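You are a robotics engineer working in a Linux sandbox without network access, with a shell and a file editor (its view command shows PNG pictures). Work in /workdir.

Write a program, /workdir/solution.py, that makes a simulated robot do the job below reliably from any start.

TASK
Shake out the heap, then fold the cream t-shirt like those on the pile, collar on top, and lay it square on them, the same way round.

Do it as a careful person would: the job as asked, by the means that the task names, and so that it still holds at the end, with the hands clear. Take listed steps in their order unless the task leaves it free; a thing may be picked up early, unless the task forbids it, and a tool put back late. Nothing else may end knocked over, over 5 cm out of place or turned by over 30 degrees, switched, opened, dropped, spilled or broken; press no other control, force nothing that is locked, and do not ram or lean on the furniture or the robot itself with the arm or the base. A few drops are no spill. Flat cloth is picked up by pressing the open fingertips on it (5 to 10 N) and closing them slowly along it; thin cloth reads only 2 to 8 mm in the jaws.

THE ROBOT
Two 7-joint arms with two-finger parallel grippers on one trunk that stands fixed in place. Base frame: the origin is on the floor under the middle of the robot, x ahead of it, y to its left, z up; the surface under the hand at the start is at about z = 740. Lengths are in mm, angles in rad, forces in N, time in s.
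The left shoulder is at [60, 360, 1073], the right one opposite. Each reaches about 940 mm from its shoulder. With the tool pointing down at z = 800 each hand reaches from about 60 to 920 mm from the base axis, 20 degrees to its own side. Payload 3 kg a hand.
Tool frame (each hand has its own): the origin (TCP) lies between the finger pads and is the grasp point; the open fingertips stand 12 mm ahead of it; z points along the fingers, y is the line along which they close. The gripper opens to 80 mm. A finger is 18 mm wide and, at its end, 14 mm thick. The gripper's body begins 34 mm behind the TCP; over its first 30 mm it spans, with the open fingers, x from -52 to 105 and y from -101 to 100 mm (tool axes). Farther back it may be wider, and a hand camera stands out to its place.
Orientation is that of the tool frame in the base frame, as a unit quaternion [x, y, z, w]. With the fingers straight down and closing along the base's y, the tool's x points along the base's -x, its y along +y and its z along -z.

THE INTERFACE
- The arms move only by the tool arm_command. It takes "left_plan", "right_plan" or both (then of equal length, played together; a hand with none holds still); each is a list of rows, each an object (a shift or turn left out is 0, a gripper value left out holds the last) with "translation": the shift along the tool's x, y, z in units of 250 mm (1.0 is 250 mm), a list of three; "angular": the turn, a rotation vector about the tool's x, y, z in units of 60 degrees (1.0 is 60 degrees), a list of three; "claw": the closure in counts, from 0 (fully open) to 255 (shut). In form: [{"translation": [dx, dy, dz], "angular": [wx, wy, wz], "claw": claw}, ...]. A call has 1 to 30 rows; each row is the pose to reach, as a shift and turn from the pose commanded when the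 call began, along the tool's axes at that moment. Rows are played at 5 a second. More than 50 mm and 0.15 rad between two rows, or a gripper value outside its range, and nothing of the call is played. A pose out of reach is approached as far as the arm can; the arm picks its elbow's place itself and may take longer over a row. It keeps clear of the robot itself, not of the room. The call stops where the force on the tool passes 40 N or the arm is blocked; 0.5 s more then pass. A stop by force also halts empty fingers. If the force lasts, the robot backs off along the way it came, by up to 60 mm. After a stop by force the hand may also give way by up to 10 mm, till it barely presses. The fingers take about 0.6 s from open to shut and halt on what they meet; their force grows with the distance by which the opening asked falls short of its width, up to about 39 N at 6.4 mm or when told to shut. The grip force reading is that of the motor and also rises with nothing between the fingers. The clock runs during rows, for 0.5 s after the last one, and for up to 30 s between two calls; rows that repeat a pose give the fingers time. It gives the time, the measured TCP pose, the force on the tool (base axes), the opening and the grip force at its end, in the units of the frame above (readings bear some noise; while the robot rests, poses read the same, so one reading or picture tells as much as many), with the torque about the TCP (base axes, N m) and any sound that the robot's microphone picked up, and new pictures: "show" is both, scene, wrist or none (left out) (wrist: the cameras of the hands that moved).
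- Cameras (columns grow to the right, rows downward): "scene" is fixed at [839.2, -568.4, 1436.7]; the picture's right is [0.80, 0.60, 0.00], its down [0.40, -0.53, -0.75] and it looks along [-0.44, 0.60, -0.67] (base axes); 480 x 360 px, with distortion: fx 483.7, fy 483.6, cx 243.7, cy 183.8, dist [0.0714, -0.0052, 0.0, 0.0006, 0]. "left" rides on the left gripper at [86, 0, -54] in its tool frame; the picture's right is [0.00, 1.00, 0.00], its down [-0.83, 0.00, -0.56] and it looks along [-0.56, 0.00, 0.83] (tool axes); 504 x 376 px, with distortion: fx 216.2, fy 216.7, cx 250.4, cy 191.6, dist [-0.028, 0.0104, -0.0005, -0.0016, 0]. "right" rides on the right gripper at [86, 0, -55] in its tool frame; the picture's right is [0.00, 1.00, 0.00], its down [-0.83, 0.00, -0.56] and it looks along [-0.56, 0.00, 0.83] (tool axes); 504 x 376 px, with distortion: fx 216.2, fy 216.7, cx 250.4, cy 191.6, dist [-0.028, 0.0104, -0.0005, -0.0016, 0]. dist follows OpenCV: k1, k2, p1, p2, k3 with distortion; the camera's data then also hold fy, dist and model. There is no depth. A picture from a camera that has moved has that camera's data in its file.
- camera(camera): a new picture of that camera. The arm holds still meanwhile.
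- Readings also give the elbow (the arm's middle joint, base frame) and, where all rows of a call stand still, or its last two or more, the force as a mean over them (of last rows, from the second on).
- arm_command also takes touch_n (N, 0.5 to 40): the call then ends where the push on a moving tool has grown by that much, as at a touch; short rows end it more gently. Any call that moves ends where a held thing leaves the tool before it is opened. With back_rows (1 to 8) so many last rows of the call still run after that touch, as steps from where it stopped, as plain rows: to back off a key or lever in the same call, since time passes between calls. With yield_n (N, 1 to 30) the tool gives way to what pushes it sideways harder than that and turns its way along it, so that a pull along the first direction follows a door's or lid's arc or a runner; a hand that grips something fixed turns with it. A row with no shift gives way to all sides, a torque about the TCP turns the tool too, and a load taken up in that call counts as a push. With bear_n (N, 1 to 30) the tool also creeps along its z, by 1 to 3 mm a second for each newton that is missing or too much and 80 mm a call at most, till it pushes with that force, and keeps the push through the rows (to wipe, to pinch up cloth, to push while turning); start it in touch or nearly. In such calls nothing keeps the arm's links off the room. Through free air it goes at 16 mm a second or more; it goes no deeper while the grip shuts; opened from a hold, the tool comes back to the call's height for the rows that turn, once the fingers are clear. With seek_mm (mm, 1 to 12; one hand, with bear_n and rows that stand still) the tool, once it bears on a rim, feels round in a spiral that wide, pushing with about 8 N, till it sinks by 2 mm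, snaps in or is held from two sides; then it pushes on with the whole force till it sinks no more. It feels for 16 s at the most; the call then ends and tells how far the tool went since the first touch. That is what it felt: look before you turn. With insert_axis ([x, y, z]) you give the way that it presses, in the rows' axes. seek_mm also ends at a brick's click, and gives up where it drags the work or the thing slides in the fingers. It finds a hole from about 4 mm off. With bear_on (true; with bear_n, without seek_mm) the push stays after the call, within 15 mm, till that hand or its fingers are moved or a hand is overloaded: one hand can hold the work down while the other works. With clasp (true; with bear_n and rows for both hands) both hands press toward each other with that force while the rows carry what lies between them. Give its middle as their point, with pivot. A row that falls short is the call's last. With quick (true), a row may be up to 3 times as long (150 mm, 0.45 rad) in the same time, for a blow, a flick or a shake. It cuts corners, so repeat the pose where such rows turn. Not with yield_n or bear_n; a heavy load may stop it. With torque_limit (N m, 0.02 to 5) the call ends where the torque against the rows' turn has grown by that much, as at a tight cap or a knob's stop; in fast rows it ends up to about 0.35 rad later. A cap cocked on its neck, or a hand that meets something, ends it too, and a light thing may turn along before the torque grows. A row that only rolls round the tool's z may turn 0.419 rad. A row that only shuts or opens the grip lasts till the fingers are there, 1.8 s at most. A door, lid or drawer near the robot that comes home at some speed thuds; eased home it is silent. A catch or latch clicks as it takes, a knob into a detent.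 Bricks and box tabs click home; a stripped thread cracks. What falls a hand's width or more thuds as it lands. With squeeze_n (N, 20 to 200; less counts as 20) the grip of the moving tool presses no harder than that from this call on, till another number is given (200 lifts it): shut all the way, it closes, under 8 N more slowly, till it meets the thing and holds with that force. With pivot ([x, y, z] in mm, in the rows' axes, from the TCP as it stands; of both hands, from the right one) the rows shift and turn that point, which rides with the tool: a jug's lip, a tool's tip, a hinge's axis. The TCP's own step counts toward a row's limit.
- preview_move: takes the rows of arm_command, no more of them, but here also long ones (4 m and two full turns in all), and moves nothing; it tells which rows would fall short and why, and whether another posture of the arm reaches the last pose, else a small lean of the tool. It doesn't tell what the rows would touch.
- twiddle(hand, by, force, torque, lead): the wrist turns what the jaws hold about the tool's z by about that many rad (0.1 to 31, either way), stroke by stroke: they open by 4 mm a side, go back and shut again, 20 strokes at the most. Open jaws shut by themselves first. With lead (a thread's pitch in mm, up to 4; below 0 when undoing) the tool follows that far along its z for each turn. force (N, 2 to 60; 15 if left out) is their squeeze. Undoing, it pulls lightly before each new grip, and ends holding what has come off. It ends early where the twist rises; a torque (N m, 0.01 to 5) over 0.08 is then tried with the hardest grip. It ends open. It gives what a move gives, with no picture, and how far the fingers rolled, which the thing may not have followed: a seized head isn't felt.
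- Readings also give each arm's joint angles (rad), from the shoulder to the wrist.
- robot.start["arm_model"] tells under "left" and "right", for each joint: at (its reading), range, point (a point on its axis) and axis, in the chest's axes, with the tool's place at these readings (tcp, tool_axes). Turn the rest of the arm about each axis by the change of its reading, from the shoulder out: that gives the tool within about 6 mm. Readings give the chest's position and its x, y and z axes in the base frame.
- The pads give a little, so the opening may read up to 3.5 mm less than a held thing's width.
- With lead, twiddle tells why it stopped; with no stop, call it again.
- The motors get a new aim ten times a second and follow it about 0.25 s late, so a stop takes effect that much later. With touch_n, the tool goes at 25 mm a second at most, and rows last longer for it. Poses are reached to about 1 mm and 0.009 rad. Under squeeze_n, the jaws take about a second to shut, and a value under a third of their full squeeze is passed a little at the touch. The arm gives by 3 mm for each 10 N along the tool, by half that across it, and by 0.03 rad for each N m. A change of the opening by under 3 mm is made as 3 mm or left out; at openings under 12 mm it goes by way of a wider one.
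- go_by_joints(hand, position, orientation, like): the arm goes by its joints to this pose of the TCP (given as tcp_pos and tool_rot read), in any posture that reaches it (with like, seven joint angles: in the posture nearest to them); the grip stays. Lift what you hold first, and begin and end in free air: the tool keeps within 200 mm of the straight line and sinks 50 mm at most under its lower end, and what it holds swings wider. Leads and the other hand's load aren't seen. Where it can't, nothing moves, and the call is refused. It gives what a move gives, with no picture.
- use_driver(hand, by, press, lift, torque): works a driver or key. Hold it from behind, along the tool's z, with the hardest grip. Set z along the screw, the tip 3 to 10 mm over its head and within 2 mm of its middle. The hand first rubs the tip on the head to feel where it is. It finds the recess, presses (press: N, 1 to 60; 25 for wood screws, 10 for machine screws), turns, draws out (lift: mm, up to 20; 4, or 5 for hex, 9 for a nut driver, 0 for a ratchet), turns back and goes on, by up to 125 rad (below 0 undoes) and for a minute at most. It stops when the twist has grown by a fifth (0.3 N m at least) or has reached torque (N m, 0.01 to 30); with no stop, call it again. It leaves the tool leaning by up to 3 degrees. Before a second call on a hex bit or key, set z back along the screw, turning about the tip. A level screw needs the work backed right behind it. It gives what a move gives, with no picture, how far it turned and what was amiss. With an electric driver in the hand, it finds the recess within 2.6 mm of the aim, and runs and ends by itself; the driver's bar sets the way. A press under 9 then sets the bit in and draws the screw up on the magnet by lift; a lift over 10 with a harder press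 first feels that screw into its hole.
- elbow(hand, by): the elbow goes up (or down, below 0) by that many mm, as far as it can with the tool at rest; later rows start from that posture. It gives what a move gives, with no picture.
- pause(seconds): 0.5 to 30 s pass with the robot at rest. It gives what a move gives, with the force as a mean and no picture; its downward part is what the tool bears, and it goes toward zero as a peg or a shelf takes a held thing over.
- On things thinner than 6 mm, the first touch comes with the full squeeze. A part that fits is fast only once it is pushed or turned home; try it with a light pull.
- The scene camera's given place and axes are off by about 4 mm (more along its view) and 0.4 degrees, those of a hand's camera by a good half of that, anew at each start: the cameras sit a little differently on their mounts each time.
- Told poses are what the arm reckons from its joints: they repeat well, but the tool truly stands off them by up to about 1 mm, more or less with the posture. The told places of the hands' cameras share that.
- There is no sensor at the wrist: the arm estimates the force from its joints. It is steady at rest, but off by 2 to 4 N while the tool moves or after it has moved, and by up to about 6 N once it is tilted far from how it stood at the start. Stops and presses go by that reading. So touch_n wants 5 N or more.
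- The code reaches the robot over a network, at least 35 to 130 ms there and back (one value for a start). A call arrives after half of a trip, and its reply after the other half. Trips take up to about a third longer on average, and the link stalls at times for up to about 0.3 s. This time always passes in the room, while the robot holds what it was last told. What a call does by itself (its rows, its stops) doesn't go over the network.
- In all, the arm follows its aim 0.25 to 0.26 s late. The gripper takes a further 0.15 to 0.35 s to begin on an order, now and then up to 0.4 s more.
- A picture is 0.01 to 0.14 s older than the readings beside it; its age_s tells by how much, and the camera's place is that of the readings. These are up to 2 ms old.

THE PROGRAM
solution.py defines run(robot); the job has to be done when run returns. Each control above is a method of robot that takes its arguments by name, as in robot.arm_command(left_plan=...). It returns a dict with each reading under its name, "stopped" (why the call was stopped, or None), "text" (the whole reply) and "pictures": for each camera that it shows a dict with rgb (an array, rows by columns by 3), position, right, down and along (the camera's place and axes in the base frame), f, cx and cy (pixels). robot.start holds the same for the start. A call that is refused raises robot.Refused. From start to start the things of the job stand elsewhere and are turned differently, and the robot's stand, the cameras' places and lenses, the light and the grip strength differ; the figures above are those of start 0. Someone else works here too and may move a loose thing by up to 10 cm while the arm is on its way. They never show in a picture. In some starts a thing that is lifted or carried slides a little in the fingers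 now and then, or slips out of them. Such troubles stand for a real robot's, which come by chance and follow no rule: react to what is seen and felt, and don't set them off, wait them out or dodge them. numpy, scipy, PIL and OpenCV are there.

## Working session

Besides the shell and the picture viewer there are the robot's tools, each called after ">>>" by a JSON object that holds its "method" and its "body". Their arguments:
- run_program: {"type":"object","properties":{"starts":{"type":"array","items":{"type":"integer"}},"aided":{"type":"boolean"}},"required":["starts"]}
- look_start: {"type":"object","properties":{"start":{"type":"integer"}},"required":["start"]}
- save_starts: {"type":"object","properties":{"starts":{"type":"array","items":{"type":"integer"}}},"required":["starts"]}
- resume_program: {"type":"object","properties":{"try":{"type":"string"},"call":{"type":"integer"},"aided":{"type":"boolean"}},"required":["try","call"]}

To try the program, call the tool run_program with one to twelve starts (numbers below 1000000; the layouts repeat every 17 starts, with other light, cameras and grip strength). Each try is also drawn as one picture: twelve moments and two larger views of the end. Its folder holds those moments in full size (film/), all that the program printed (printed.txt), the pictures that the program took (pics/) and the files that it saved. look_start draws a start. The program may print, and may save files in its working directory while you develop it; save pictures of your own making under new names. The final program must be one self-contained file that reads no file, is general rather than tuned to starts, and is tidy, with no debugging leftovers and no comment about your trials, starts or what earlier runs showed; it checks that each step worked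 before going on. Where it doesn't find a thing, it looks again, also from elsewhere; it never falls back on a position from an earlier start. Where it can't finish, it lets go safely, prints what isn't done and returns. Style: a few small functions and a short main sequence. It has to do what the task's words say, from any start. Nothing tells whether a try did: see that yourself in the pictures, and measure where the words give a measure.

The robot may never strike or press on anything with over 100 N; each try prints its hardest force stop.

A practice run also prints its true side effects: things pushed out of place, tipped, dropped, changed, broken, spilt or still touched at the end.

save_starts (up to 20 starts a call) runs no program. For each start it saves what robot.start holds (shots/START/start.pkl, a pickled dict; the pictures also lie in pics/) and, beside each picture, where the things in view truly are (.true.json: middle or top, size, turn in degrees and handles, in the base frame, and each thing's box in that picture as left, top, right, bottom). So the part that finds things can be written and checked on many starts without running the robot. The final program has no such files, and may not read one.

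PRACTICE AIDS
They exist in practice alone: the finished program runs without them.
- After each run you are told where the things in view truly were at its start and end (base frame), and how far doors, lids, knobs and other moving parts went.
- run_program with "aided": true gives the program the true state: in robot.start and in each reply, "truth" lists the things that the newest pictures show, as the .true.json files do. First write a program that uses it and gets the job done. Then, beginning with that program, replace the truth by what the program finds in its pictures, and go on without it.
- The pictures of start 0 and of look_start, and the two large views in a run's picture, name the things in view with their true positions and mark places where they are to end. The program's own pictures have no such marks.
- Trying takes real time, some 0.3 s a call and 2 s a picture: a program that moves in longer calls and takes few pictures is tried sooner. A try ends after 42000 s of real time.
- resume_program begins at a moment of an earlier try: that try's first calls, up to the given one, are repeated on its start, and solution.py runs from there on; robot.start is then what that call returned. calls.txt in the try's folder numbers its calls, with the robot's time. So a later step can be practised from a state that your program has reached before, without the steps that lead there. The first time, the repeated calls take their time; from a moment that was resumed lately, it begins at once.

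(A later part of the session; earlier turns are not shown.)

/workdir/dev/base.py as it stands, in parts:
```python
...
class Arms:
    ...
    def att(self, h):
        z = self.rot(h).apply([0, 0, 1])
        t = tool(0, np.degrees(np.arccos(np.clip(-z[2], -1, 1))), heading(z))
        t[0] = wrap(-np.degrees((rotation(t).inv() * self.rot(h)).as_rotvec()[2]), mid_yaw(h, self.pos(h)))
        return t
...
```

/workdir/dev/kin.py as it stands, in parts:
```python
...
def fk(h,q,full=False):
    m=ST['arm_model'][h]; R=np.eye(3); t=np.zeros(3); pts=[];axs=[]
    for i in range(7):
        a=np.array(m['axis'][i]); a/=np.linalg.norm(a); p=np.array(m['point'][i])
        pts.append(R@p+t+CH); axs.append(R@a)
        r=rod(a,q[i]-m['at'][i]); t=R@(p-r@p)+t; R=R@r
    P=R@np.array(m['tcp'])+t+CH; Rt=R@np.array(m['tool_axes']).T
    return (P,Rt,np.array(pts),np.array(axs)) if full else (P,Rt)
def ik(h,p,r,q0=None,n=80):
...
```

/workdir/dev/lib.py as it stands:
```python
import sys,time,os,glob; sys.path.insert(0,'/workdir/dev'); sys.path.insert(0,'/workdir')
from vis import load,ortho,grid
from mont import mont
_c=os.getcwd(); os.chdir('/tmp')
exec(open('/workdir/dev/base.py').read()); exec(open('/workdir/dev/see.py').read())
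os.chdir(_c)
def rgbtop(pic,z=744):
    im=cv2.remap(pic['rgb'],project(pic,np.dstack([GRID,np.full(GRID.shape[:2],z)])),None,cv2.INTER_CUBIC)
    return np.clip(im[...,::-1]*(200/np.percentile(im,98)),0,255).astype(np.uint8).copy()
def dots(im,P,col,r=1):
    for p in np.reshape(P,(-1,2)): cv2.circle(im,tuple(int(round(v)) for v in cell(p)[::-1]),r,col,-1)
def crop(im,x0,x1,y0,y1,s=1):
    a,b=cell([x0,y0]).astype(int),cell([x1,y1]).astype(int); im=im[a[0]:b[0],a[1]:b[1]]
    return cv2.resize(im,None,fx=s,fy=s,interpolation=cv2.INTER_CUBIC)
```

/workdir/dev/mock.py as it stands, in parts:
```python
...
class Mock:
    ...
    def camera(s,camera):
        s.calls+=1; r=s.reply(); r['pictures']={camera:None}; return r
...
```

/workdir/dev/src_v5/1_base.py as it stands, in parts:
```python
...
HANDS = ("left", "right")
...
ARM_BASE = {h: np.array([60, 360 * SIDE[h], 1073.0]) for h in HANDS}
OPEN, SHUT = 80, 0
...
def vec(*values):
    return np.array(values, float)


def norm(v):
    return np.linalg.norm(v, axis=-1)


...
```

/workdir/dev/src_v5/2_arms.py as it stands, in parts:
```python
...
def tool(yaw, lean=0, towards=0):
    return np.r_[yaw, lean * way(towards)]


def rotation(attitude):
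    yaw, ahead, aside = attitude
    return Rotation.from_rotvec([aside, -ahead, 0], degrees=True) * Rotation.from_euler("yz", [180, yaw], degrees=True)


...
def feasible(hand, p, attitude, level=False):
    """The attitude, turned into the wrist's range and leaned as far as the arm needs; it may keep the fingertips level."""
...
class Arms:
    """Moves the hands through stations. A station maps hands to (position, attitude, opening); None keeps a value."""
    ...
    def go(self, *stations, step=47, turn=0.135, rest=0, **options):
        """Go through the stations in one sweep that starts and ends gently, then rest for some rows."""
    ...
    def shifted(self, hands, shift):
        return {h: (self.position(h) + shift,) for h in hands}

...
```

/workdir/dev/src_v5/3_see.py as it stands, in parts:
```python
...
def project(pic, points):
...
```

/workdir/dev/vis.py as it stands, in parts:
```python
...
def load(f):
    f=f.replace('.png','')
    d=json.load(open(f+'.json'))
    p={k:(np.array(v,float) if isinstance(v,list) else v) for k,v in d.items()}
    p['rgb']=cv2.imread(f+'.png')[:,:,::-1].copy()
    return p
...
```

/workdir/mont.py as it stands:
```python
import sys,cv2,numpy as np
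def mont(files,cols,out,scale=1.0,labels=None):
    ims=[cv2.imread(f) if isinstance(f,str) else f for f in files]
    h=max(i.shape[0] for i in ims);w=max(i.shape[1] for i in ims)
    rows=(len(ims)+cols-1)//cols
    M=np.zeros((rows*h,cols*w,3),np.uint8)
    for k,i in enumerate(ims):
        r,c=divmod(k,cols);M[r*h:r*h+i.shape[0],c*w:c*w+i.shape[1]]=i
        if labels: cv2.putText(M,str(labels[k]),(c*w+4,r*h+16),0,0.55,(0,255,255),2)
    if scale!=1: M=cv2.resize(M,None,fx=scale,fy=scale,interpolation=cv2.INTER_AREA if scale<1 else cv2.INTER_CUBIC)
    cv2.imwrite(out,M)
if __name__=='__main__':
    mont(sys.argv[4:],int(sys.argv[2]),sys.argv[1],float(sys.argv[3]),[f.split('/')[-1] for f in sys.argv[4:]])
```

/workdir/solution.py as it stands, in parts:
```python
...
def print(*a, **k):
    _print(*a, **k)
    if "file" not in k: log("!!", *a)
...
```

```bash
cd /workdir; sed -n '/^136 pic/,/^160 /p' runs/030_start255/log.txt | cut -c1-220; echo; grep -n -i "leant\|lean\|side effect\|force stop" runs/030_start255/printed.txt | head; sed -n '/^38 pic/,/^56 /p' runs/030_start258/log.txt | cut -c1-200; cat dev/stage.py | head -40
```

```text
136 pic left
137 pic right [[769, 100, 742], [544, -115, 741], [732, -390, 741], [494, -134, 741], [616, -376, 743], 778.0]
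   * look_at_shirt (, <area 99856>)
   * find_hem ([965.1, -43.7, 23.1], 9.1)
   * find_flat ([879.0, -18.8, 30.7], 23.4)
   * find_collar ([615.9, -390.8, 233.5], 4.1)
   * find_tip ([505.0, -132.2], -32.3)
   * find_tip ([782.0, -420.8], 124.5)
   * find_tip ([505.0, -132.2], -32.3)
138 [318] open_by_sleeves/open_up r [449, -462, 1120] w77.7 g0 f2 
139 [321] take_tips/pinch l [506, -131, 767] w51.0 g0 f1 
140 [322] take_tips/pinch l [505, -133, 756] w51.0 g0 f3 
141 [324] take_tips/pinch l [509, -134, 756] w10.0 g0 f3 
142 [328] open_up/shake_by_tip l [549, -85, 1399] w3.9 g39 f3 r [450, -444, 1120] w77.7 g0 f2 
143 [331] shake_by_tip/shake l [548, -84, 1399] w3.9 g39 f1 
144 [334] open_up/shake_by_tip l [532, 115, 1069] w3.9 g39 f2 
145 [336] open_up/shake_by_tip r [563, -262, 1041] w77.7 g0 f2 
146 pic right [[506, 132, 742], [627, -97, 742], [531, -155, 748], [534, 128, 1049], [508, 85, 828], 1079.0]
   * find_tip ([543.6, -136.8], 73.9)
147 [339] take_tips/pinch r [544, -136, 768] w53.7 g0 f2 
148 [341] take_tips/pinch r [543, -137, 755] w50.9 g0 f2 
149 [343] take_tips/pinch r [546, -133, 755] w5.2 g13 f3 
   * plan_stretch [768.0, -177.7, 0.0]
150 [346] open_up/lay_stretched l [487, 27, 1174] w3.9 g39 f2 r [487, -382, 1175] w4.5 g40 f2 
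151 [349] open_up/lay_stretched l [488, 82, 1176] w3.9 g40 f3 r [488, -438, 1175] w4.5 g39 f4 
152 [351] lay_stretched/shake l [488, 82, 1175] w3.9 g39 f5 r [488, -437, 1174] w4.5 g39 f4 
153 [352] open_up/lay_stretched l [399, 81, 1174] w3.9 g39 f3 r [404, -436, 1172] w4.5 g39 f3 stopped in row 5 (right hand): the arm was blocked (forearm on something outside); the commanded pose is now the measured one
!! Setback: a move ended early: stopped in row 5 (right hand): the arm was blocked (forearm on something outside); the commanded pose is now the measured one
154 [353] let_go/release r [404, -437, 1173] w32.5 g0 f2 
155 [354] let_go/release r [403, -437, 1244] w32.5 g0 f2 
156 [360] let_go/put_down l [559, -13, 777] w3.9 g39 f1 r [450, -343, 1120] w32.5 g0 f2 
157 [361] put_down/release l [559, -13, 778] w31.9 g0 f1 
158 [362] put_down/release l [559, -14, 849] w31.9 g0 f2 
159 [363] let_go/release l [559, -14, 850] w31.9 g0 f3 r [450, -344, 1121] w32.5 g0 f2 
160 [364] let_go/release l [559, -13, 920] w31.9 g0 f2 r [450, -343, 1191] w32.5 g0 f2 

38 pic left
39 pic right [[555, -291, 742], [770, -472, 743], [798, -469, 756], [733, 1, 772], [762, -219, 742], 787.0]
   * look_at_shirt (, <area 81096>)
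   * find_hem ([1018.1, -261.0, 1.0], 10.9)
   * find_flat ([978.1, -301.0, -4.0], 24.0)
   * find_collar ([808.4, -172.8, 22.0], 6.2)
   * find_tip ([545.8, -271.0], 2.1)
40 [76] open_up r [450, -601, 1120] w77.5 g0 f1 
41 [82] take_tips/pinch l [546, -270, 768] w51.3 g0 f1 
42 [83] take_tips/pinch l [546, -272, 756] w51.3 g0 f1 
43 [85] take_tips/pinch l [544, -268, 756] w4.3 g5 f2 
44 [89] open_up/shake_by_tip l [547, -125, 1400] w4.3 g5 f4 r [450, -486, 1119] w77.5 g0 f1 
45 [92] shake_by_tip/shake l [547, -125, 1399] w4.3 g5 f2 
46 [95] open_up/shake_by_tip l [529, 71, 1069] w4.1 g4 f1 
47 [97] open_up/shake_by_tip r [564, -306, 1040] w77.5 g0 f3 
48 pic right [[540, 58, 1050], [494, -15, 806], [634, -101, 741], [472, -49, 741], [535, -161, 742], 1073.0]
   * find_tip ([561.3, -155.4], 84.3)
49 [100] take_tips/pinch r [561, -155, 769] w50.5 g0 f2 
50 [102] take_tips/pinch r [562, -154, 756] w50.5 g0 f3 
51 [104] take_tips/pinch r [561, -152, 755] w6.2 g8 f4 
   * plan_stretch [754.0, -220.3, 5.0]
52 [108] open_up/lay_stretched l [457, -40, 1175] w4.1 g4 f1 r [490, -448, 1175] w4.9 g23 f2 
53 [111] open_up/lay_stretched l [453, 14, 1176] w0.0 g0 f1 r [498, -504, 1174] w4.6 g23 f2 stopped in row 4 (left hand): the held thing left the tool; the commanded pose is now the measured one
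!! Setback: a hand does not hold the shirt
54 [112] let_go/release l [453, 14, 1177] w32.1 g0 f1 
55 [114] let_go/release l [453, 14, 1247] w32.1 g0 f1 
56 [119] let_go/put_down l [450, 300, 1120] w32.1 g0 f0 r [560, -56, 778] w4.6 g23 f2 
# stage.py out run index x0 x1 y0 y1 scale cols starts... : the index-th look (left+right blended) of each try
exec(open('/workdir/dev/lib.py').read())
out,run,idx=sys.argv[1:4]; x0,x1,y0,y1=map(int,sys.argv[4:8]); sc=float(sys.argv[8]); cols=int(sys.argv[9])
ims=[];lab=[]
for n in sys.argv[10:]:
    L=sorted(glob.glob(f'/workdir/runs/{run}_start{n}/pics/*_left.png'))[1:]
    for i in idx.split(','):
        try: f=L[int(i)]
        except IndexError: ims.append(np.zeros((10,10,3),np.uint8)); lab.append(n); continue
        im=crop(rgbtop(load(f),float(os.environ.get('Z',744))),x0,x1,y0,y1,sc)
        ims.append(grid(im[...,::-1],x0,y0,CELL/sc)[...,::-1].copy()); lab.append(n+' '+f.split('/')[-1][:3])
mont(ims,cols,out,1,lab)
```

```bash
cd /workdir; cat dev/kin.py; sed -n 145,156p runs/030_start255/calls.txt | cut -c1-250; grep -l "blocked" runs/*/log.txt; grep -h "blocked" runs/*/log.txt | grep -v "^!!" | cut -c1-250
```

```text
import pickle,numpy as np,sys
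sys.path.insert(0,'/workdir/dev')
import os; _c=os.getcwd(); os.chdir('/tmp')
from base import *
os.chdir(_c)
from scipy.optimize import least_squares
ST=pickle.load(open('/workdir/shots/0/start.pkl','rb'))
CH=np.array([0,0,1073.])
def rod(a,t):
    K=np.array([[0,-a[2],a[1]],[a[2],0,-a[0]],[-a[1],a[0],0]]); return np.eye(3)+np.sin(t)*K+(1-np.cos(t))*K@K
def fk(h,q,full=False):
    m=ST['arm_model'][h]; R=np.eye(3); t=np.zeros(3); pts=[];axs=[]
    for i in range(7):
        a=np.array(m['axis'][i]); a/=np.linalg.norm(a); p=np.array(m['point'][i])
        pts.append(R@p+t+CH); axs.append(R@a)
        r=rod(a,q[i]-m['at'][i]); t=R@(p-r@p)+t; R=R@r
    P=R@np.array(m['tcp'])+t+CH; Rt=R@np.array(m['tool_axes']).T
    return (P,Rt,np.array(pts),np.array(axs)) if full else (P,Rt)
def ik(h,p,r,q0=None,n=80):
    r=rotation(r); m=ST['arm_model'][h]; lo,hi=np.array(m['range']).T
    qn=np.array([0,0,0,2.0,0,1.2,0.0])
    q=np.array(qn if q0 is None else q0,float)
    for i in range(n):
        P,R,pts,axs=fk(h,q,True)
        e=np.r_[(np.array(p)-P)/300,Rot.from_matrix(r.as_matrix()@R.T).as_rotvec()]
        J=np.vstack([np.cross(axs,P-pts).T/300,axs.T])
        free=np.ones(7)
        for _ in range(2):
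            Jf=J*free
            d=Jf.T@np.linalg.solve(Jf@Jf.T+0.003*np.eye(6),e)
            free=free*~(((q<=lo+1e-6)&(d<0))|((q>=hi-1e-6)&(d>0)))
        d*=min(1,0.3/(np.abs(d).max()+1e-9))
        q=np.clip(q+d,lo,hi)
        if np.abs(e).max()<1e-3: break
    return q,np.linalg.norm(e[:3])*300,np.linalg.norm(e[3:])
145 336.3 s arm_command
146 336.3 s camera
147 338.9 s arm_command
148 340.6 s arm_command
149 343.0 s arm_command
150 346.5 s arm_command
151 349.2 s arm_command
152 350.8 s arm_command
153 352.2 s arm_command
154 353.1 s arm_command
155 354.5 s arm_command
156 359.8 s arm_command
runs/015_start116/log.txt
runs/015_start14/log.txt
runs/015_start150/log.txt
runs/017_start4/log.txt
runs/023_start180/log.txt
runs/027_start245/log.txt
runs/030_start255/log.txt
[101.8 r66] l [446, -90, 837] w4.9 g22.2 f[0.5, -2.1, 1.0] r [632, 50, 755] w2.6 g4.2 f[-3.6, 1.4, 8.3] stopped in row 4 (left hand): the arm was blocked (arm near the other arm); the commanded 
[96.1 r23] l [507, -118, 796] w3.1 g13.6 f[1.5, 0.4, 2.4] r [652, 47, 758] w1.9 g43.8 f[0.7, 0.1, 1.5] stopped in row 1 (left hand): the arm was blocked (arm near the other arm); the commanded 
[102.1 r72] l [467, 36, 873] w6.3 g17.9 f[-1.5, 0.3, 1.4] r [686, 96, 806] w2.8 g17.2 f[-0.1, 1.2, -0.4] stopped in row 8 (left hand): the arm was blocked (arm near the other arm); the commanded  left hand out of reach, approached as far as the arm c
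[4.0 r10] l [563, 181, 891] w57.0 g0.1 f[-1.0, 1.2, -1.1] r [401, -278, 1093] w80.0 g0.0 f[-1.7, -0.3, -1.1] stopped in row 13 (right hand): the arm was blocked; the commanded pose is now the measure the right forearm leant on something, up to 36 N
[12.9 r105] l [610, 138, 789] w3.9 g42.9 f[-2.8, 0.0, 0.1] r [395, -272, 1081] w80.0 g0.0 f[-0.7, 0.3, -1.8] stopped in row 3 (right hand): the arm was blocked (forearm on something outside); the com the right forearm leant on something, up to 37 N
45 [90] shake_out/bring_over l [449, 683, 1119] w78.1 g0 f1 r [591, 336, 819] w2.8 g40 f2 stopped in row 23 (right hand): the arm was blocked; the commanded pose is now the measured one
97 [208] shake_out/bring_over l [450, 680, 1120] w78.2 g0 f2 r [589, 335, 812] w4.5 g10 f2 stopped in row 23 (right hand): the arm was blocked; the commanded pose is now the measured one
72 [166] check_stack r [318, -237, 898] w78.7 g0 f1 stopped in row 8 (right hand): the arm was blocked; the commanded pose is now the measured one
   side view a move ended early: stopped in row 8 (right hand): the arm was blocked; the commanded pose is now the measured one
153 [352] open_up/lay_stretched l [399, 81, 1174] w3.9 g39 f3 r [404, -436, 1172] w4.5 g39 f3 stopped in row 5 (right hand): the arm was blocked (forearm on something outside); the commanded pose is now the measured one
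```

```bash
cd /workdir; cat src/1_base.py src/2_arms.py > solution.py; cat >> solution.py <<'E'

def run(robot):
    arms = Arms(robot)
    for h in HANDS: arms.opening[h] = SHUT
    def show(tag):
        r = arms.reading
        print(tag, *[f"{h[0]} {np.round(r[h+'_tcp_pos'])} elbow {np.round(r[h+'_elbow'])} q {np.round(r[h+'_joint angles'],2)}" for h in HANDS], r.get("stopped"))
    show("start"); robot.camera(camera="scene")
    for k in range(10):
        try: arms.go(arms.shifted(HANDS, [-14, 0, 0]))
        except Setback as e: print(e); show(k); print(arms.reading["text"][:1500]); break
        show(k)
    robot.camera(camera="scene")
E
```

```text
(no output)
```

>>> {"method": "resume_program", "body": {"try": "030_start255", "call": 152, "aided": true}}

```text
start 255: the program ran to its end; ended at 361 s after 9 calls; force stops 0; side effects: smock is still touched; picture: runs/031_start255/film.png
truly, at the start (base frame, mm): cream t-shirt middle [598.0, -162.0, 773.0], its own corners (two of the hem, then the upper outer ends) [[569.0, -204.0, 775.0], [561.0, -180.0, 741.0], [608.0, -122.0, 741.0], [614.0, -281.0, 751.0]], the middle of its top edge [661.0, -173.0, 742.0], 17% lying open; folded cream t-shirt middle [543.0, -515.0, 771.0], turned -81.0 degrees; folded cream t-shirt middle [555.0, -504.0, 750.0], turned -84.0 degrees; small green olive panel middle [524.0, 257.0, 800.0], turned -90.0 degrees; brass finial nut middle [434.0, 260.0, 754.0], turned 90.0 degrees; small blue lily panel middle [594.0, 285.0, 800.0], turned -90.0 degrees; brass finial nut middle [434.0, 325.0, 754.0], turned 90.0 degrees
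truly, at the end (base frame, mm): cream t-shirt middle [402.0, -172.0, 1070.0], its own corners (two of the hem, then the upper outer ends) [[410.0, 7.0, 843.0], [406.0, -329.0, 841.0], [399.0, -453.0, 1157.0], [397.0, 94.0, 1154.0]], the middle of its top edge [385.0, -176.0, 1088.0], 11% lying open; folded cream t-shirt middle [536.0, -511.0, 771.0], turned -86.0 degrees; small green olive panel middle [524.0, 257.0, 800.0], turned -90.0 degrees
 1398.] q [ 0.64 -0.34 -0.12  2.22  0.29  1.09 -1.15] r [ 460. -438. 1175.] elbow [ -14. -434. 1382.] q [ 0.35 -0.51 -0.56  2.25  0.08  1.4  -1.74] None
2 l [ 446.   82. 1176.] elbow [  32.  392. 1397.] q [ 0.65 -0.38 -0.11  2.26  0.29  1.09 -1.14] r [ 446. -438. 1174.] elbow [ -29. -436. 1378.] q [ 0.33 -0.56 -0.55  2.28  0.06  1.4  -1.73] None
3 l [ 432.   82. 1176.] elbow [  22.  398. 1395.] q [ 0.65 -0.42 -0.09  2.3   0.29  1.09 -1.12] r [ 433. -438. 1175.] elbow [ -43. -437. 1373.] q [ 0.31 -0.6  -0.54  2.31  0.05  1.41 -1.72] None
4 l [ 418.   82. 1175.] elbow [  12.  405. 1393.] q [ 0.65 -0.46 -0.08  2.33  0.29  1.09 -1.1 ] r [ 418. -437. 1174.] elbow [ -57. -438. 1368.] q [ 0.29 -0.65 -0.53  2.35  0.04  1.43 -1.71] None
5 l [ 405.   82. 1175.] elbow [   2.  411. 1390.] q [ 0.65 -0.49 -0.06  2.36  0.29  1.09 -1.09] r [ 404. -438. 1174.] elbow [ -71. -439. 1362.] q [ 0.27 -0.7  -0.52  2.38  0.02  1.44 -1.7 ] None
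a move ended early: stopped in row 4 (right hand): the arm was blocked (forearm on something outside); the commanded pose is now the measured one
6 l [ 398.   83. 1175.] elbow [  -2.  414. 1389.] q [ 0.65 -0.51 -0.06  2.38  0.29  1.09 -1.08] r [ 400. -433. 1172.] elbow [ -72. -424. 1365.] q [ 0.2  -0.68 -0.46  2.39  0.06  1.44 -1.74] stopped in row 4 (right hand): the arm was blocked (forearm on something outside); the commanded pose is now the measured one
clock: 360.9
left_tcp_pos: [398.2, 82.9, 1175.4]
left_tool_rot: [0.695, 0.698, -0.121, 0.123]
left_contact_force: [0.2, -1.6, -1.0]
left_moment: [0.01, -0.2, -0.05]
left_width: 3.9
left_finger_force: 38.8
left_joint angles: [0.653, -0.51, -0.059, 2.375, 0.286, 1.089, -1.079]
left_elbow: [-2.1, 414.1, 1389.0]
right_tcp_pos: [400.2, -433.0, 1171.9]
right_tool_rot: [0.697, -0.696, -0.124, -0.117]
right_contact_force: [1.4, 2.6, -0.8]
right_moment: [-0.03, 0.07, -0.03]
right_width: 4.5
right_finger_force: 38.7
right_joint angles: [0.201, -0.682, -0.456, 2.393, 0.058, 1.445, -1.735]
right_elbow: [-72.1, -424.2, 1365.1]
left joints allow a turn about the tool's z of: [3.665, -3.665]
right joints allow a turn about the tool's z of: [5.236, -2.793]
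the right forearm leant on something, up to 69 N
chest position: [0.1, -0.1, 1072.9]
chest axes: [[1.0, 0.0, -0.0001], [0.0, 1.0, -0.0001], [0.0001, 0.0001, 1.0]]
hardest press of base, trunk or arm so far: 65 N
stops so far: 1
stopped in row 4 (right hand): the arm was blocked (forearm on something outside); the commanded pose is now the measured one
```

```bash
cd /workdir; ls runs/031_start255/ runs/031_start255/pics runs/031_start255/film | head -40; cat runs/031_start255/printed.txt | head -4; python3 - <<'E'
import cv2,glob
F=sorted(glob.glob('runs/031_start255/pics/*scene.png'))
im=cv2.imread(F[-1]); cv2.imwrite('/tmp/a.png',cv2.resize(im,None,fx=2,fy=2))
E
```

```text
runs/031_start255/:
calls.txt
film
film.png
pics
printed.txt
solution.py

runs/031_start255/film:
00_0s.png
01_26s.png
02_50s.png
03_70s.png
04_88s.png
05_117s.png
06_145s.png
07_182s.png
08_221s.png
09_265s.png
10_336s.png
11_361s.png

runs/031_start255/pics:
188_scene.json
188_scene.png
196_scene.json
196_scene.png
start l [ 488.   82. 1175.] elbow [  62.  369. 1399.] q [ 0.6  -0.26 -0.11  2.15  0.31  1.1  -1.19] r [ 488. -437. 1174.] elbow [  15. -428. 1389.] q [ 0.38 -0.42 -0.59  2.18  0.11  1.38 -1.76] None
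0 l [ 474.   82. 1176.] elbow [  53.  379. 1399.] q [ 0.64 -0.3  -0.13  2.19  0.29  1.1  -1.17] r [ 474. -438. 1175.] elbow [ 1.000e+00 -4.310e+02  1.386e+03] q [ 0.36 -0.47 -0.58  2.21  0.1   1.39 -1.75] None
1 l [ 460.   82. 1175.] elbow [  43.  385. 1398.] q [ 0.64 -0.34 -0.12  2.22  0.29  1.09 -1.15] r [ 460. -438. 1175.] elbow [ -14. -434. 1382.] q [ 0.35 -0.51 -0.56  2.25  0.08  1.4  -1.74] None
2 l [ 446.   82. 1176.] elbow [  32.  392. 1397.] q [ 0.65 -0.38 -0.11  2.26  0.29  1.09 -1.14] r [ 446. -438. 1174.] elbow [ -29. -436. 1378.] q [ 0.33 -0.56 -0.55  2.28  0.06  1.4  -1.73] None
```

View /workdir/runs/031_start255/film.png

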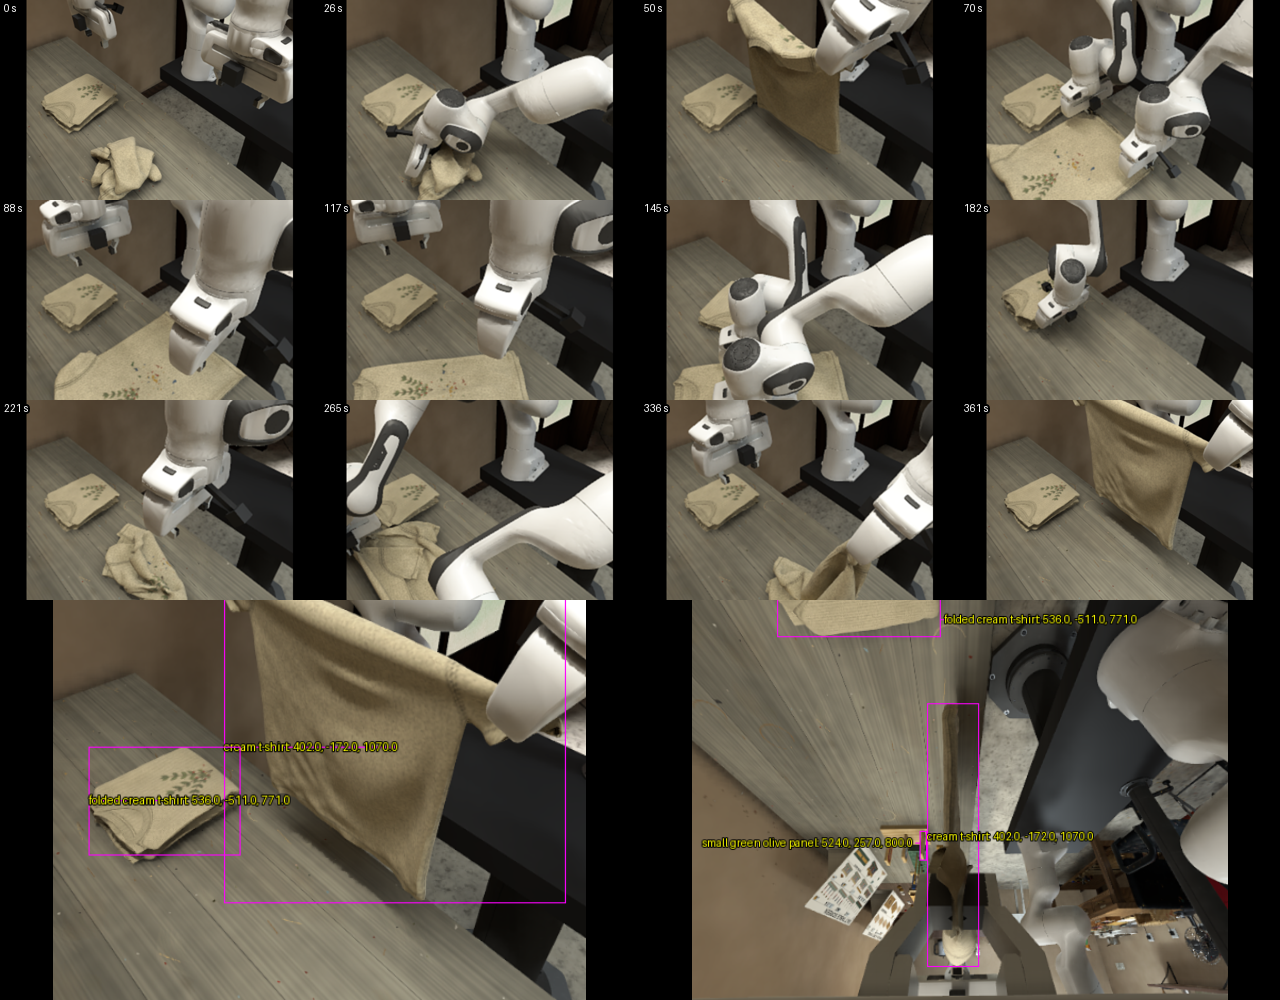

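```bash
cd /workdir; cat src/1_base.py src/2_arms.py > solution.py; cat >> solution.py <<'E'

def run(robot):
    arms = Arms(robot)
    for p in (vec(500, 150, 1250), vec(350, 60, 1300)):
        arms.go({"left": (p, tool(-120, 50, -135))})
        pic = robot.camera(camera="left")["pictures"]["left"]
        print(np.round(pic["position"]), np.round(pic["along"], 2))
E
```

```text
(no output)
```

>>> {"method": "run_program", "body": {"starts": [255,4,10], "aided": true}}

```text
start 255: the program ran to its end; ended at 6 s after 4 calls; force stops 0; side effects: none; picture: runs/032_start255/film.png
truly, at the start (base frame, mm): cream t-shirt middle [598.0, -162.0, 773.0], its own corners (two of the hem, then the upper outer ends) [[569.0, -204.0, 775.0], [561.0, -180.0, 741.0], [608.0, -122.0, 741.0], [614.0, -281.0, 751.0]], the middle of its top edge [661.0, -173.0, 742.0], 17% lying open; folded cream t-shirt middle [543.0, -515.0, 771.0], turned -81.0 degrees; folded cream t-shirt middle [555.0, -504.0, 750.0], turned -84.0 degrees; small green olive panel middle [524.0, 257.0, 800.0], turned -90.0 degrees; brass finial nut middle [434.0, 260.0, 754.0], turned 90.0 degrees; small blue lily panel middle [594.0, 285.0, 800.0], turned -90.0 degrees; brass finial nut middle [434.0, 325.0, 754.0], turned 90.0 degrees
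truly, at the end (base frame, mm): cream t-shirt middle [598.0, -162.0, 773.0], its own corners (two of the hem, then the upper outer ends) [[569.0, -204.0, 775.0], [561.0, -180.0, 741.0], [608.0, -122.0, 741.0], [614.0, -281.0, 751.0]], the middle of its top edge [661.0, -173.0, 742.0], 17% lying open; folded cream t-shirt middle [543.0, -515.0, 771.0], turned -81.0 degrees; folded cream t-shirt middle [555.0, -504.0, 750.0], turned -84.0 degrees
[ 552.  233. 1222.] [-0.59 -0.8  -0.12]
[ 402.  143. 1272.] [-0.6  -0.79 -0.12]

start 4: the program ran to its end; ended at 6 s after 4 calls; force stops 0; side effects: none; picture: runs/032_start4/film.png
truly, at the start (base frame, mm): cream t-shirt middle [568.0, 240.0, 773.0], its own corners (two of the hem, then the upper outer ends) [[548.0, 193.0, 775.0], [536.0, 214.0, 741.0], [569.0, 281.0, 741.0], [608.0, 127.0, 751.0]], the middle of its top edge [631.0, 243.0, 742.0], 17% lying open; folded cream t-shirt middle [580.0, -185.0, 771.0], turned -93.0 degrees; folded cream t-shirt middle [589.0, -184.0, 750.0], turned -95.0 degrees; small green olive panel middle [424.0, 657.0, 800.0], turned -90.0 degrees; brass finial nut middle [334.0, 660.0, 754.0], turned 90.0 degrees; small blue lily panel middle [494.0, 685.0, 800.0], turned -90.0 degrees
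truly, at the end (base frame, mm): cream t-shirt middle [568.0, 240.0, 773.0], its own corners (two of the hem, then the upper outer ends) [[548.0, 193.0, 775.0], [536.0, 214.0, 741.0], [569.0, 281.0, 741.0], [608.0, 127.0, 751.0]], the middle of its top edge [631.0, 243.0, 742.0], 17% lying open; folded cream t-shirt middle [580.0, -185.0, 771.0], turned -93.0 degrees; folded cream t-shirt middle [589.0, -184.0, 750.0], turned -95.0 degrees
[ 552.  233. 1222.] [-0.59 -0.8  -0.11]
[ 401.  142. 1271.] [-0.59 -0.8  -0.12]

start 10: the program crashed; ended at 5 s after 3 calls; force stops 0; side effects: none; picture: runs/032_start10/film.png
truly, at the start (base frame, mm): cream t-shirt middle [544.0, 329.0, 773.0], its own corners (two of the hem, then the upper outer ends) [[525.0, 281.0, 775.0], [512.0, 303.0, 741.0], [544.0, 370.0, 741.0], [586.0, 217.0, 751.0]], the middle of its top edge [607.0, 333.0, 742.0], 18% lying open; small green olive panel middle [424.0, 707.0, 800.0], turned -90.0 degrees; folded cream t-shirt middle [598.0, -57.0, 771.0], turned -69.0 degrees; small blue lily panel middle [494.0, 735.0, 800.0], turned -90.0 degrees; folded cream t-shirt middle [606.0, -46.0, 750.0], turned -71.0 degrees; brass finial nut middle [334.0, 710.0, 754.0], turned 90.0 degrees; small red jug panel middle [564.0, 763.0, 800.0], turned -90.0 degrees; brass finial nut middle [334.0, 775.0, 754.0], turned 90.0 degrees
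truly, at the end (base frame, mm): cream t-shirt middle [544.0, 329.0, 773.0], its own corners (two of the hem, then the upper outer ends) [[525.0, 281.0, 775.0], [512.0, 303.0, 741.0], [544.0, 370.0, 741.0], [586.0, 217.0, 751.0]], the middle of its top edge [607.0, 333.0, 742.0], 18% lying open; folded cream t-shirt middle [598.0, -57.0, 771.0], turned -69.0 degrees; folded cream t-shirt middle [606.0, -46.0, 750.0], turned -71.0 degrees
[ 551.  232. 1222.] [-0.59 -0.8  -0.11]
Traceback (most recent call last):
  File "solution.py", line 266, in run
    arms.go({"left": (p, tool(-120, 50, -135))})
    ~~~~~~~^^^^^^^^^^^^^^^^^^^^^^^^^^^^^^^^^^^^^
  File "solution.py", line 212, in go
    self.play({h: np.stack([np.interp(times, marks, c) for c in np.transpose(route)], 1) for h, route in routes.items()},
    ~~~~~~~~~^^^^^^^^^^^^^^^^^^^^^^^^^^^^^^^^^^^^^^^^^^^^^^^^^^^^^^^^^^^^^^^^^^^^^^^^^^^^^^^^^^^^^^^^^^^^^^^^^^^^^^^^^^^^
  File "solution.py", line 191, in play
    raise Setback(f"a move ended early: {self.reading['stopped'] or 'out of reach'}")
<run_path>.Setback: a move ended early: out of reach
```

```bash
cd /workdir; python3 - <<'E'
import cv2,glob,numpy as np
exec(open('/workdir/dev/lib2.py').read())
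ims=[]
for n in (255,4):
    for f in sorted(glob.glob(f'runs/032_start{n}/pics/*left.png'))[-2:]:
        p=load(f); im=p['rgb'][...,::-1].copy(); im=np.clip(255*(im/255.)**0.6,0,255).astype(np.uint8); im=cv2.resize(im,None,fx=1.8,fy=1.8)
        for q in ([-72,-430,1365],[-140,-430,1365]):
            c=project(p,np.array(q,float)[None])[0]*1.8; cv2.circle(im,tuple(int(v) for v in c),4,(0,0,255),-1)
        ims.append(im[::-1,::-1])
cv2.imwrite('/tmp/a.png',np.vstack([np.hstack(ims[:2]),np.hstack(ims[2:])]))
E
```

```text
(no output)
```

View /tmp/a.png

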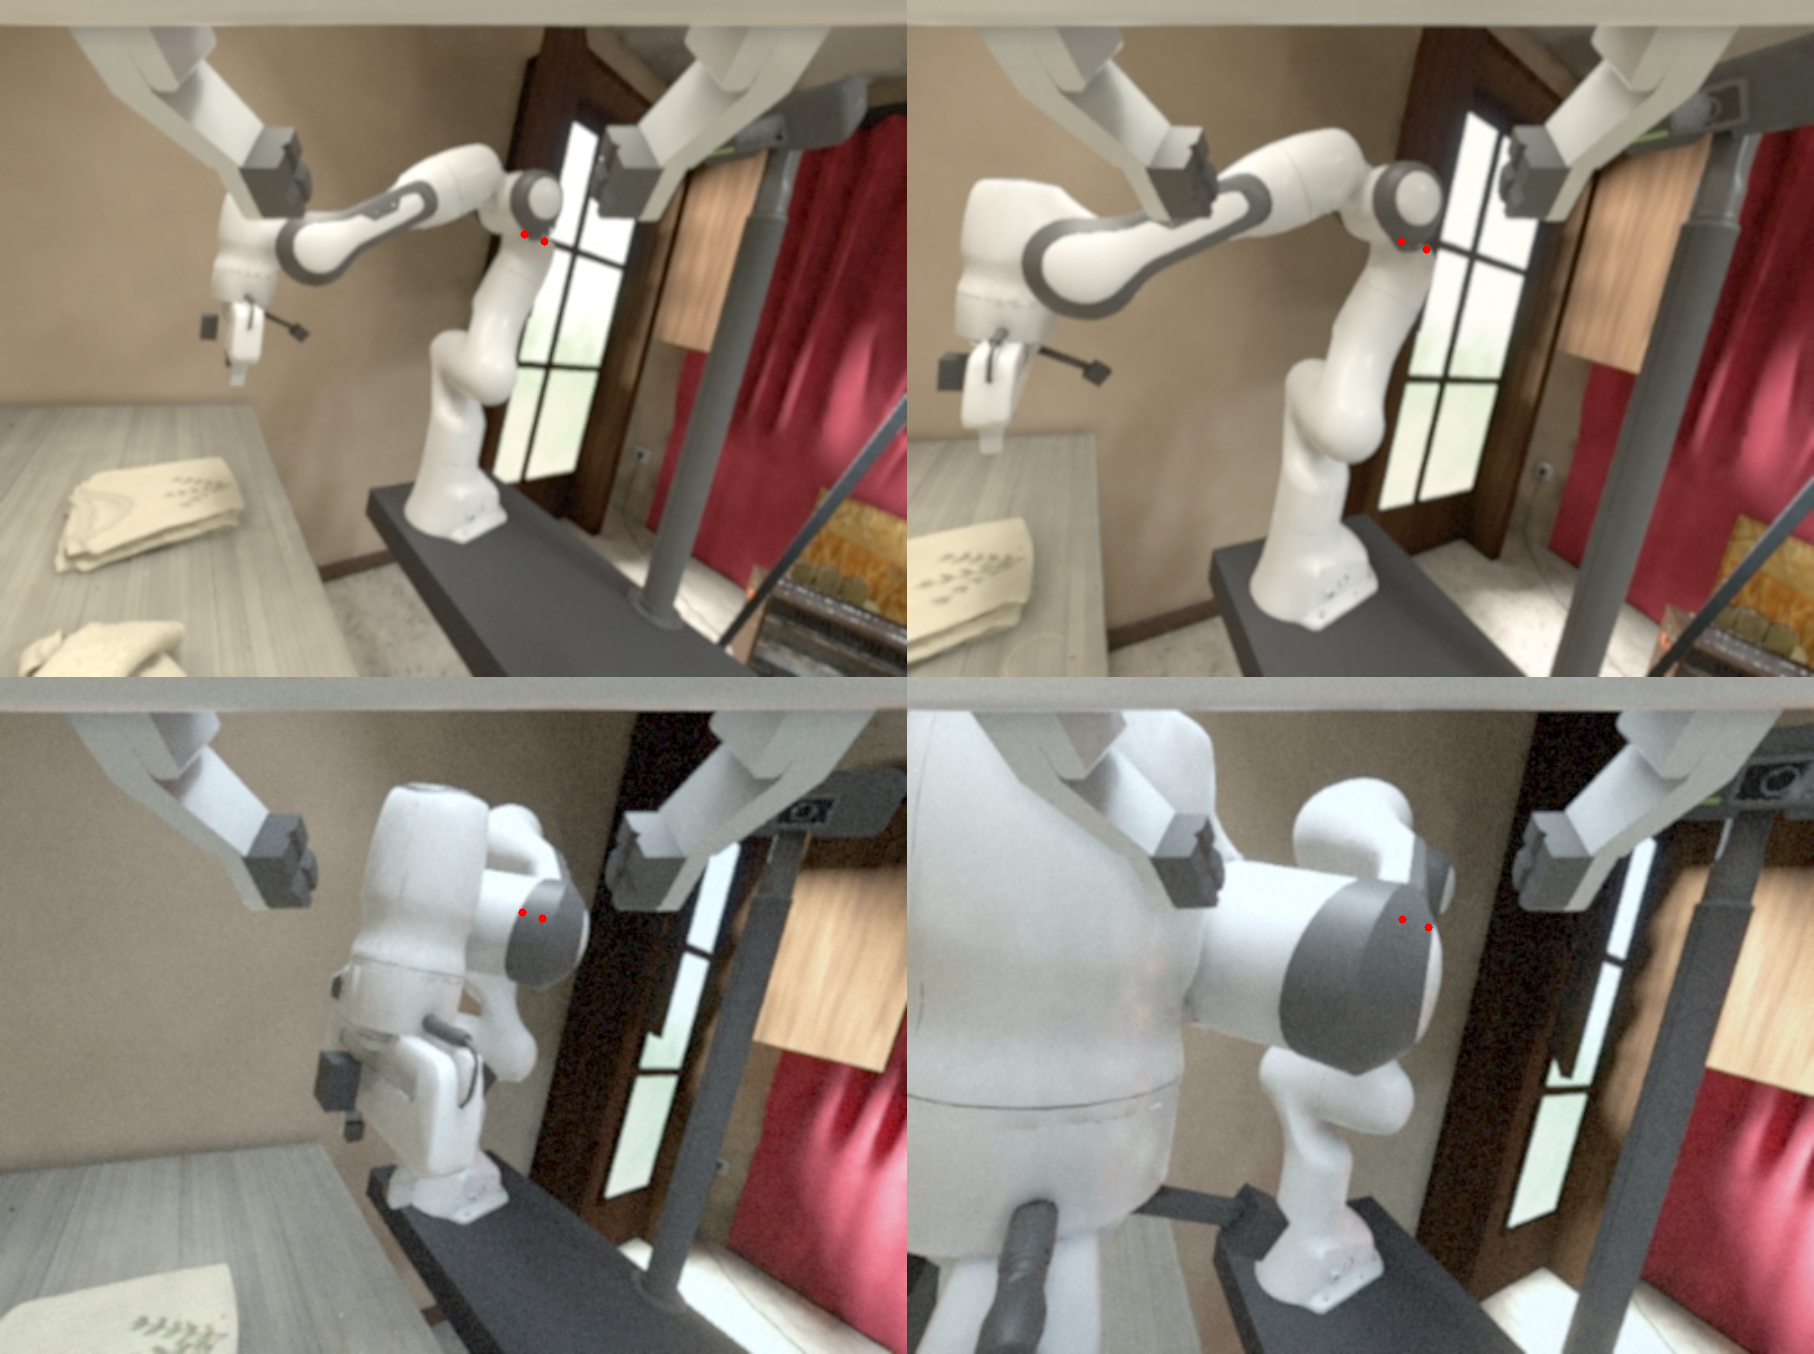

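```bash
cd /workdir; cat > /tmp/t.py <<'E'
exec(open('/workdir/dev/lib2.py').read())
import kin
def el(h,p,att,q0=None):
    p=np.array(p,float); att=feasible(h,p,np.array(att,float))
    kin.rotation=rotation
    q,e1,e2=kin.ik(h,p,att,q0,200); P,R,pts,axs=kin.fk(h,q,True)
    d=p-ARM_BASE[h]; w=d-210*rotation(att).apply([0,0,1]); rad=norm(w[:2])-88
    span=np.hypot(rad,w[2]); ang=np.arctan2(w[2],rad)+np.arccos((327**2+span**2-393**2)/(2*327*span))
    print(h,p,att.round(),'q',q.round(2),'err',round(e1),'elbow',pts[3].round(),'proxy',round(np.hypot(rad+80,w[2]-317)),'e_r',round(327*np.cos(ang)))
el('left',(370,330,1150),tool(0,8,180)); el('right',(440,-300,1150),tool(0,10,180))
el('right',(463,-355,1063),tool(0)); el('right',(395,-272,1081),tool(0)); el('right',(401,-278,1093),tool(0));el('right',(404,-437,1174),tool(90,15,90)); el('right',(488,-437,1174),tool(90,20,90))
el('right',(450,-300,1120),tool(45)); el('left',(450,300,1120),tool(-45)); el('right',(470,-360,1160),tool(90)); el('right',(440,-190,1080),tool(0,20,180)); el('left',(550,60,1400),tool(-10,45,-45)); el('left',(530,260,1070),tool(-10,25,-45))
E
python3 /tmp/t.py; grep -B3 "blocked" runs/017_start4/log.txt runs/023_start180/log.txt | cut -c1-200
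```

```text
left [ 370.  330. 1150.] [ 0. -8.  0.] q [ 0.04 -0.7   0.04  2.48  0.03  1.5   0.06] err 0 elbow [ -80.  362. 1368.] proxy 334 e_r -140
right [ 440. -300. 1150.] [ -0. -10.   0.] q [ 0.07 -0.44  0.07  2.28  0.05  1.47  0.11] err 0 elbow [ 1.000e+00 -3.580e+02  1.394e+03] proxy 414 e_r -58
right [ 463. -355. 1063.] [0. 0. 0.] q [ 0.01 -0.43  0.01  2.54  0.    1.04  0.01] err 0 elbow [   3. -360. 1395.] proxy 412 e_r -59
right [ 395. -272. 1081.] [0. 0. 0.] q [ 0.12 -0.65  0.12  2.65  0.08  1.14  0.18] err 0 elbow [ -67. -365. 1374.] proxy 353 e_r -126
right [ 401. -278. 1093.] [0. 0. 0.] q [ 0.11 -0.64  0.11  2.62  0.07  1.17  0.17] err 0 elbow [ -65. -364. 1375.] proxy 354 e_r -123
right [ 404. -437. 1174.] [90.  0. 15.] q [ 0.09 -0.65 -0.34  2.39  0.05  1.43 -1.76] err 0 elbow [ -68. -399. 1371.] proxy 360 e_r -113
right [ 488. -437. 1174.] [90.  0. 20.] q [ 0.05 -0.36 -0.32  2.17  0.23  1.4  -1.87] err 0 elbow [  23. -388. 1396.] proxy 446 e_r -27
right [ 450. -300. 1120.] [45.  0.  0.] q [ 0.12 -0.51  0.03  2.45  0.02  1.2  -0.65] err 0 elbow [ -21. -367. 1389.] proxy 391 e_r -82
left [ 450.  300. 1120.] [-45.   0.   0.] q [ 0.12 -0.51  0.03  2.45  0.02  1.2  -0.65] err 0 elbow [ -21.  367. 1389.] proxy 391 e_r -82
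right [ 470. -360. 1160.] [90.  0.  0.] q [ 0.12 -0.47 -0.1   2.32 -0.05  1.3  -1.53] err 0 elbow [ -10. -377. 1392.] proxy 402 e_r -70
right [ 440. -190. 1080.] [  0. -20.   0.] q [ 0.18 -0.2   0.17  2.23  0.15  1.45  0.3 ] err 0 elbow [  73. -343. 1399.] proxy 488 e_r 21
left [ 550.   60. 1400.] [-10.  32. -32.] q [ 0.19 -0.31  0.26  1.84  0.4   0.87  0.15] err 0 elbow [  36.  343. 1398.] proxy 452 e_r -20
left [ 530.  260. 1070.] [-10.  18. -18.] q [ 0.16 -0.34  0.01  2.55  0.44  0.62 -0.33] err 0 elbow [  32.  364. 1398.] proxy 421 e_r -48
runs/017_start4/log.txt-VARIANT 4 away 100 0 A 100 
runs/017_start4/log.txt-TRUTH [548, 193, 775] [536, 214, 741] [569, 281, 741] [608, 127, 751] [631, 243, 742] 0.17 832.0
runs/017_start4/log.txt-== heap
runs/017_start4/log.txt:[4.0 r10] l [563, 181, 891] w57.0 g0.1 f[-1.0, 1.2, -1.1] r [401, -278, 1093] w80.0 g0.0 f[-1.7, -0.3, -1.1] stopped in row 13 (right hand): the arm was blocked; the commanded 
runs/017_start4/log.txt-[5.3 r59] l [609, 137, 756] w54.0 g0.1 f[-1.5, -0.8, -0.1] 
runs/017_start4/log.txt-[10.9 r366] l [609, 138, 756] w5.6 g4.3 f[-2.3, -0.3, 0.8] 
runs/017_start4/log.txt:[12.9 r105] l [610, 138, 789] w3.9 g42.9 f[-2.8, 0.0, 0.1] r [395, -272, 1081] w80.0 g0.0 f[-0.7, 0.3, -1.8] stopped in row 3 (right hand): the arm was blocked (forearm on some
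--
runs/023_start180/log.txt-42 [79] bring_over/take_tip l [449, 300, 1119] w78.1 g0 f2 
runs/023_start180/log.txt-43 [82] take_tip/pinch r [764, -49, 772] w53.4 g1 f6 
runs/023_start180/log.txt-44 [85] take_tip/pinch r [766, -43, 763] w2.9 g40 f0 
runs/023_start180/log.txt:45 [90] shake_out/bring_over l [449, 683, 1119] w78.1 g0 f1 r [591, 336, 819] w2.8 g40 f2 stopped in row 23 (right hand): the arm was blocked; the commanded pose is now the m
runs/023_start180/log.txt:!! Setback: a move ended early: stopped in row 23 (right hand): the arm was blocked; the commanded pose is now the measured one
--
runs/023_start180/log.txt-94 [198] bring_over/take_tip l [451, 300, 1120] w78.2 g0 f1 
runs/023_start180/log.txt-95 [201] take_tip/pinch r [773, -51, 772] w55.8 g0 f1 
runs/023_start180/log.txt-96 [203] take_tip/pinch r [770, -46, 756] w4.6 g11 f5 
runs/023_start180/log.txt:97 [208] shake_out/bring_over l [450, 680, 1120] w78.2 g0 f2 r [589, 335, 812] w4.5 g10 f2 stopped in row 23 (right hand): the arm was blocked; the commanded pose is now the 
runs/023_start180/log.txt:!! Setback: a move ended early: stopped in row 23 (right hand): the arm was blocked; the commanded pose is now the measured one
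```

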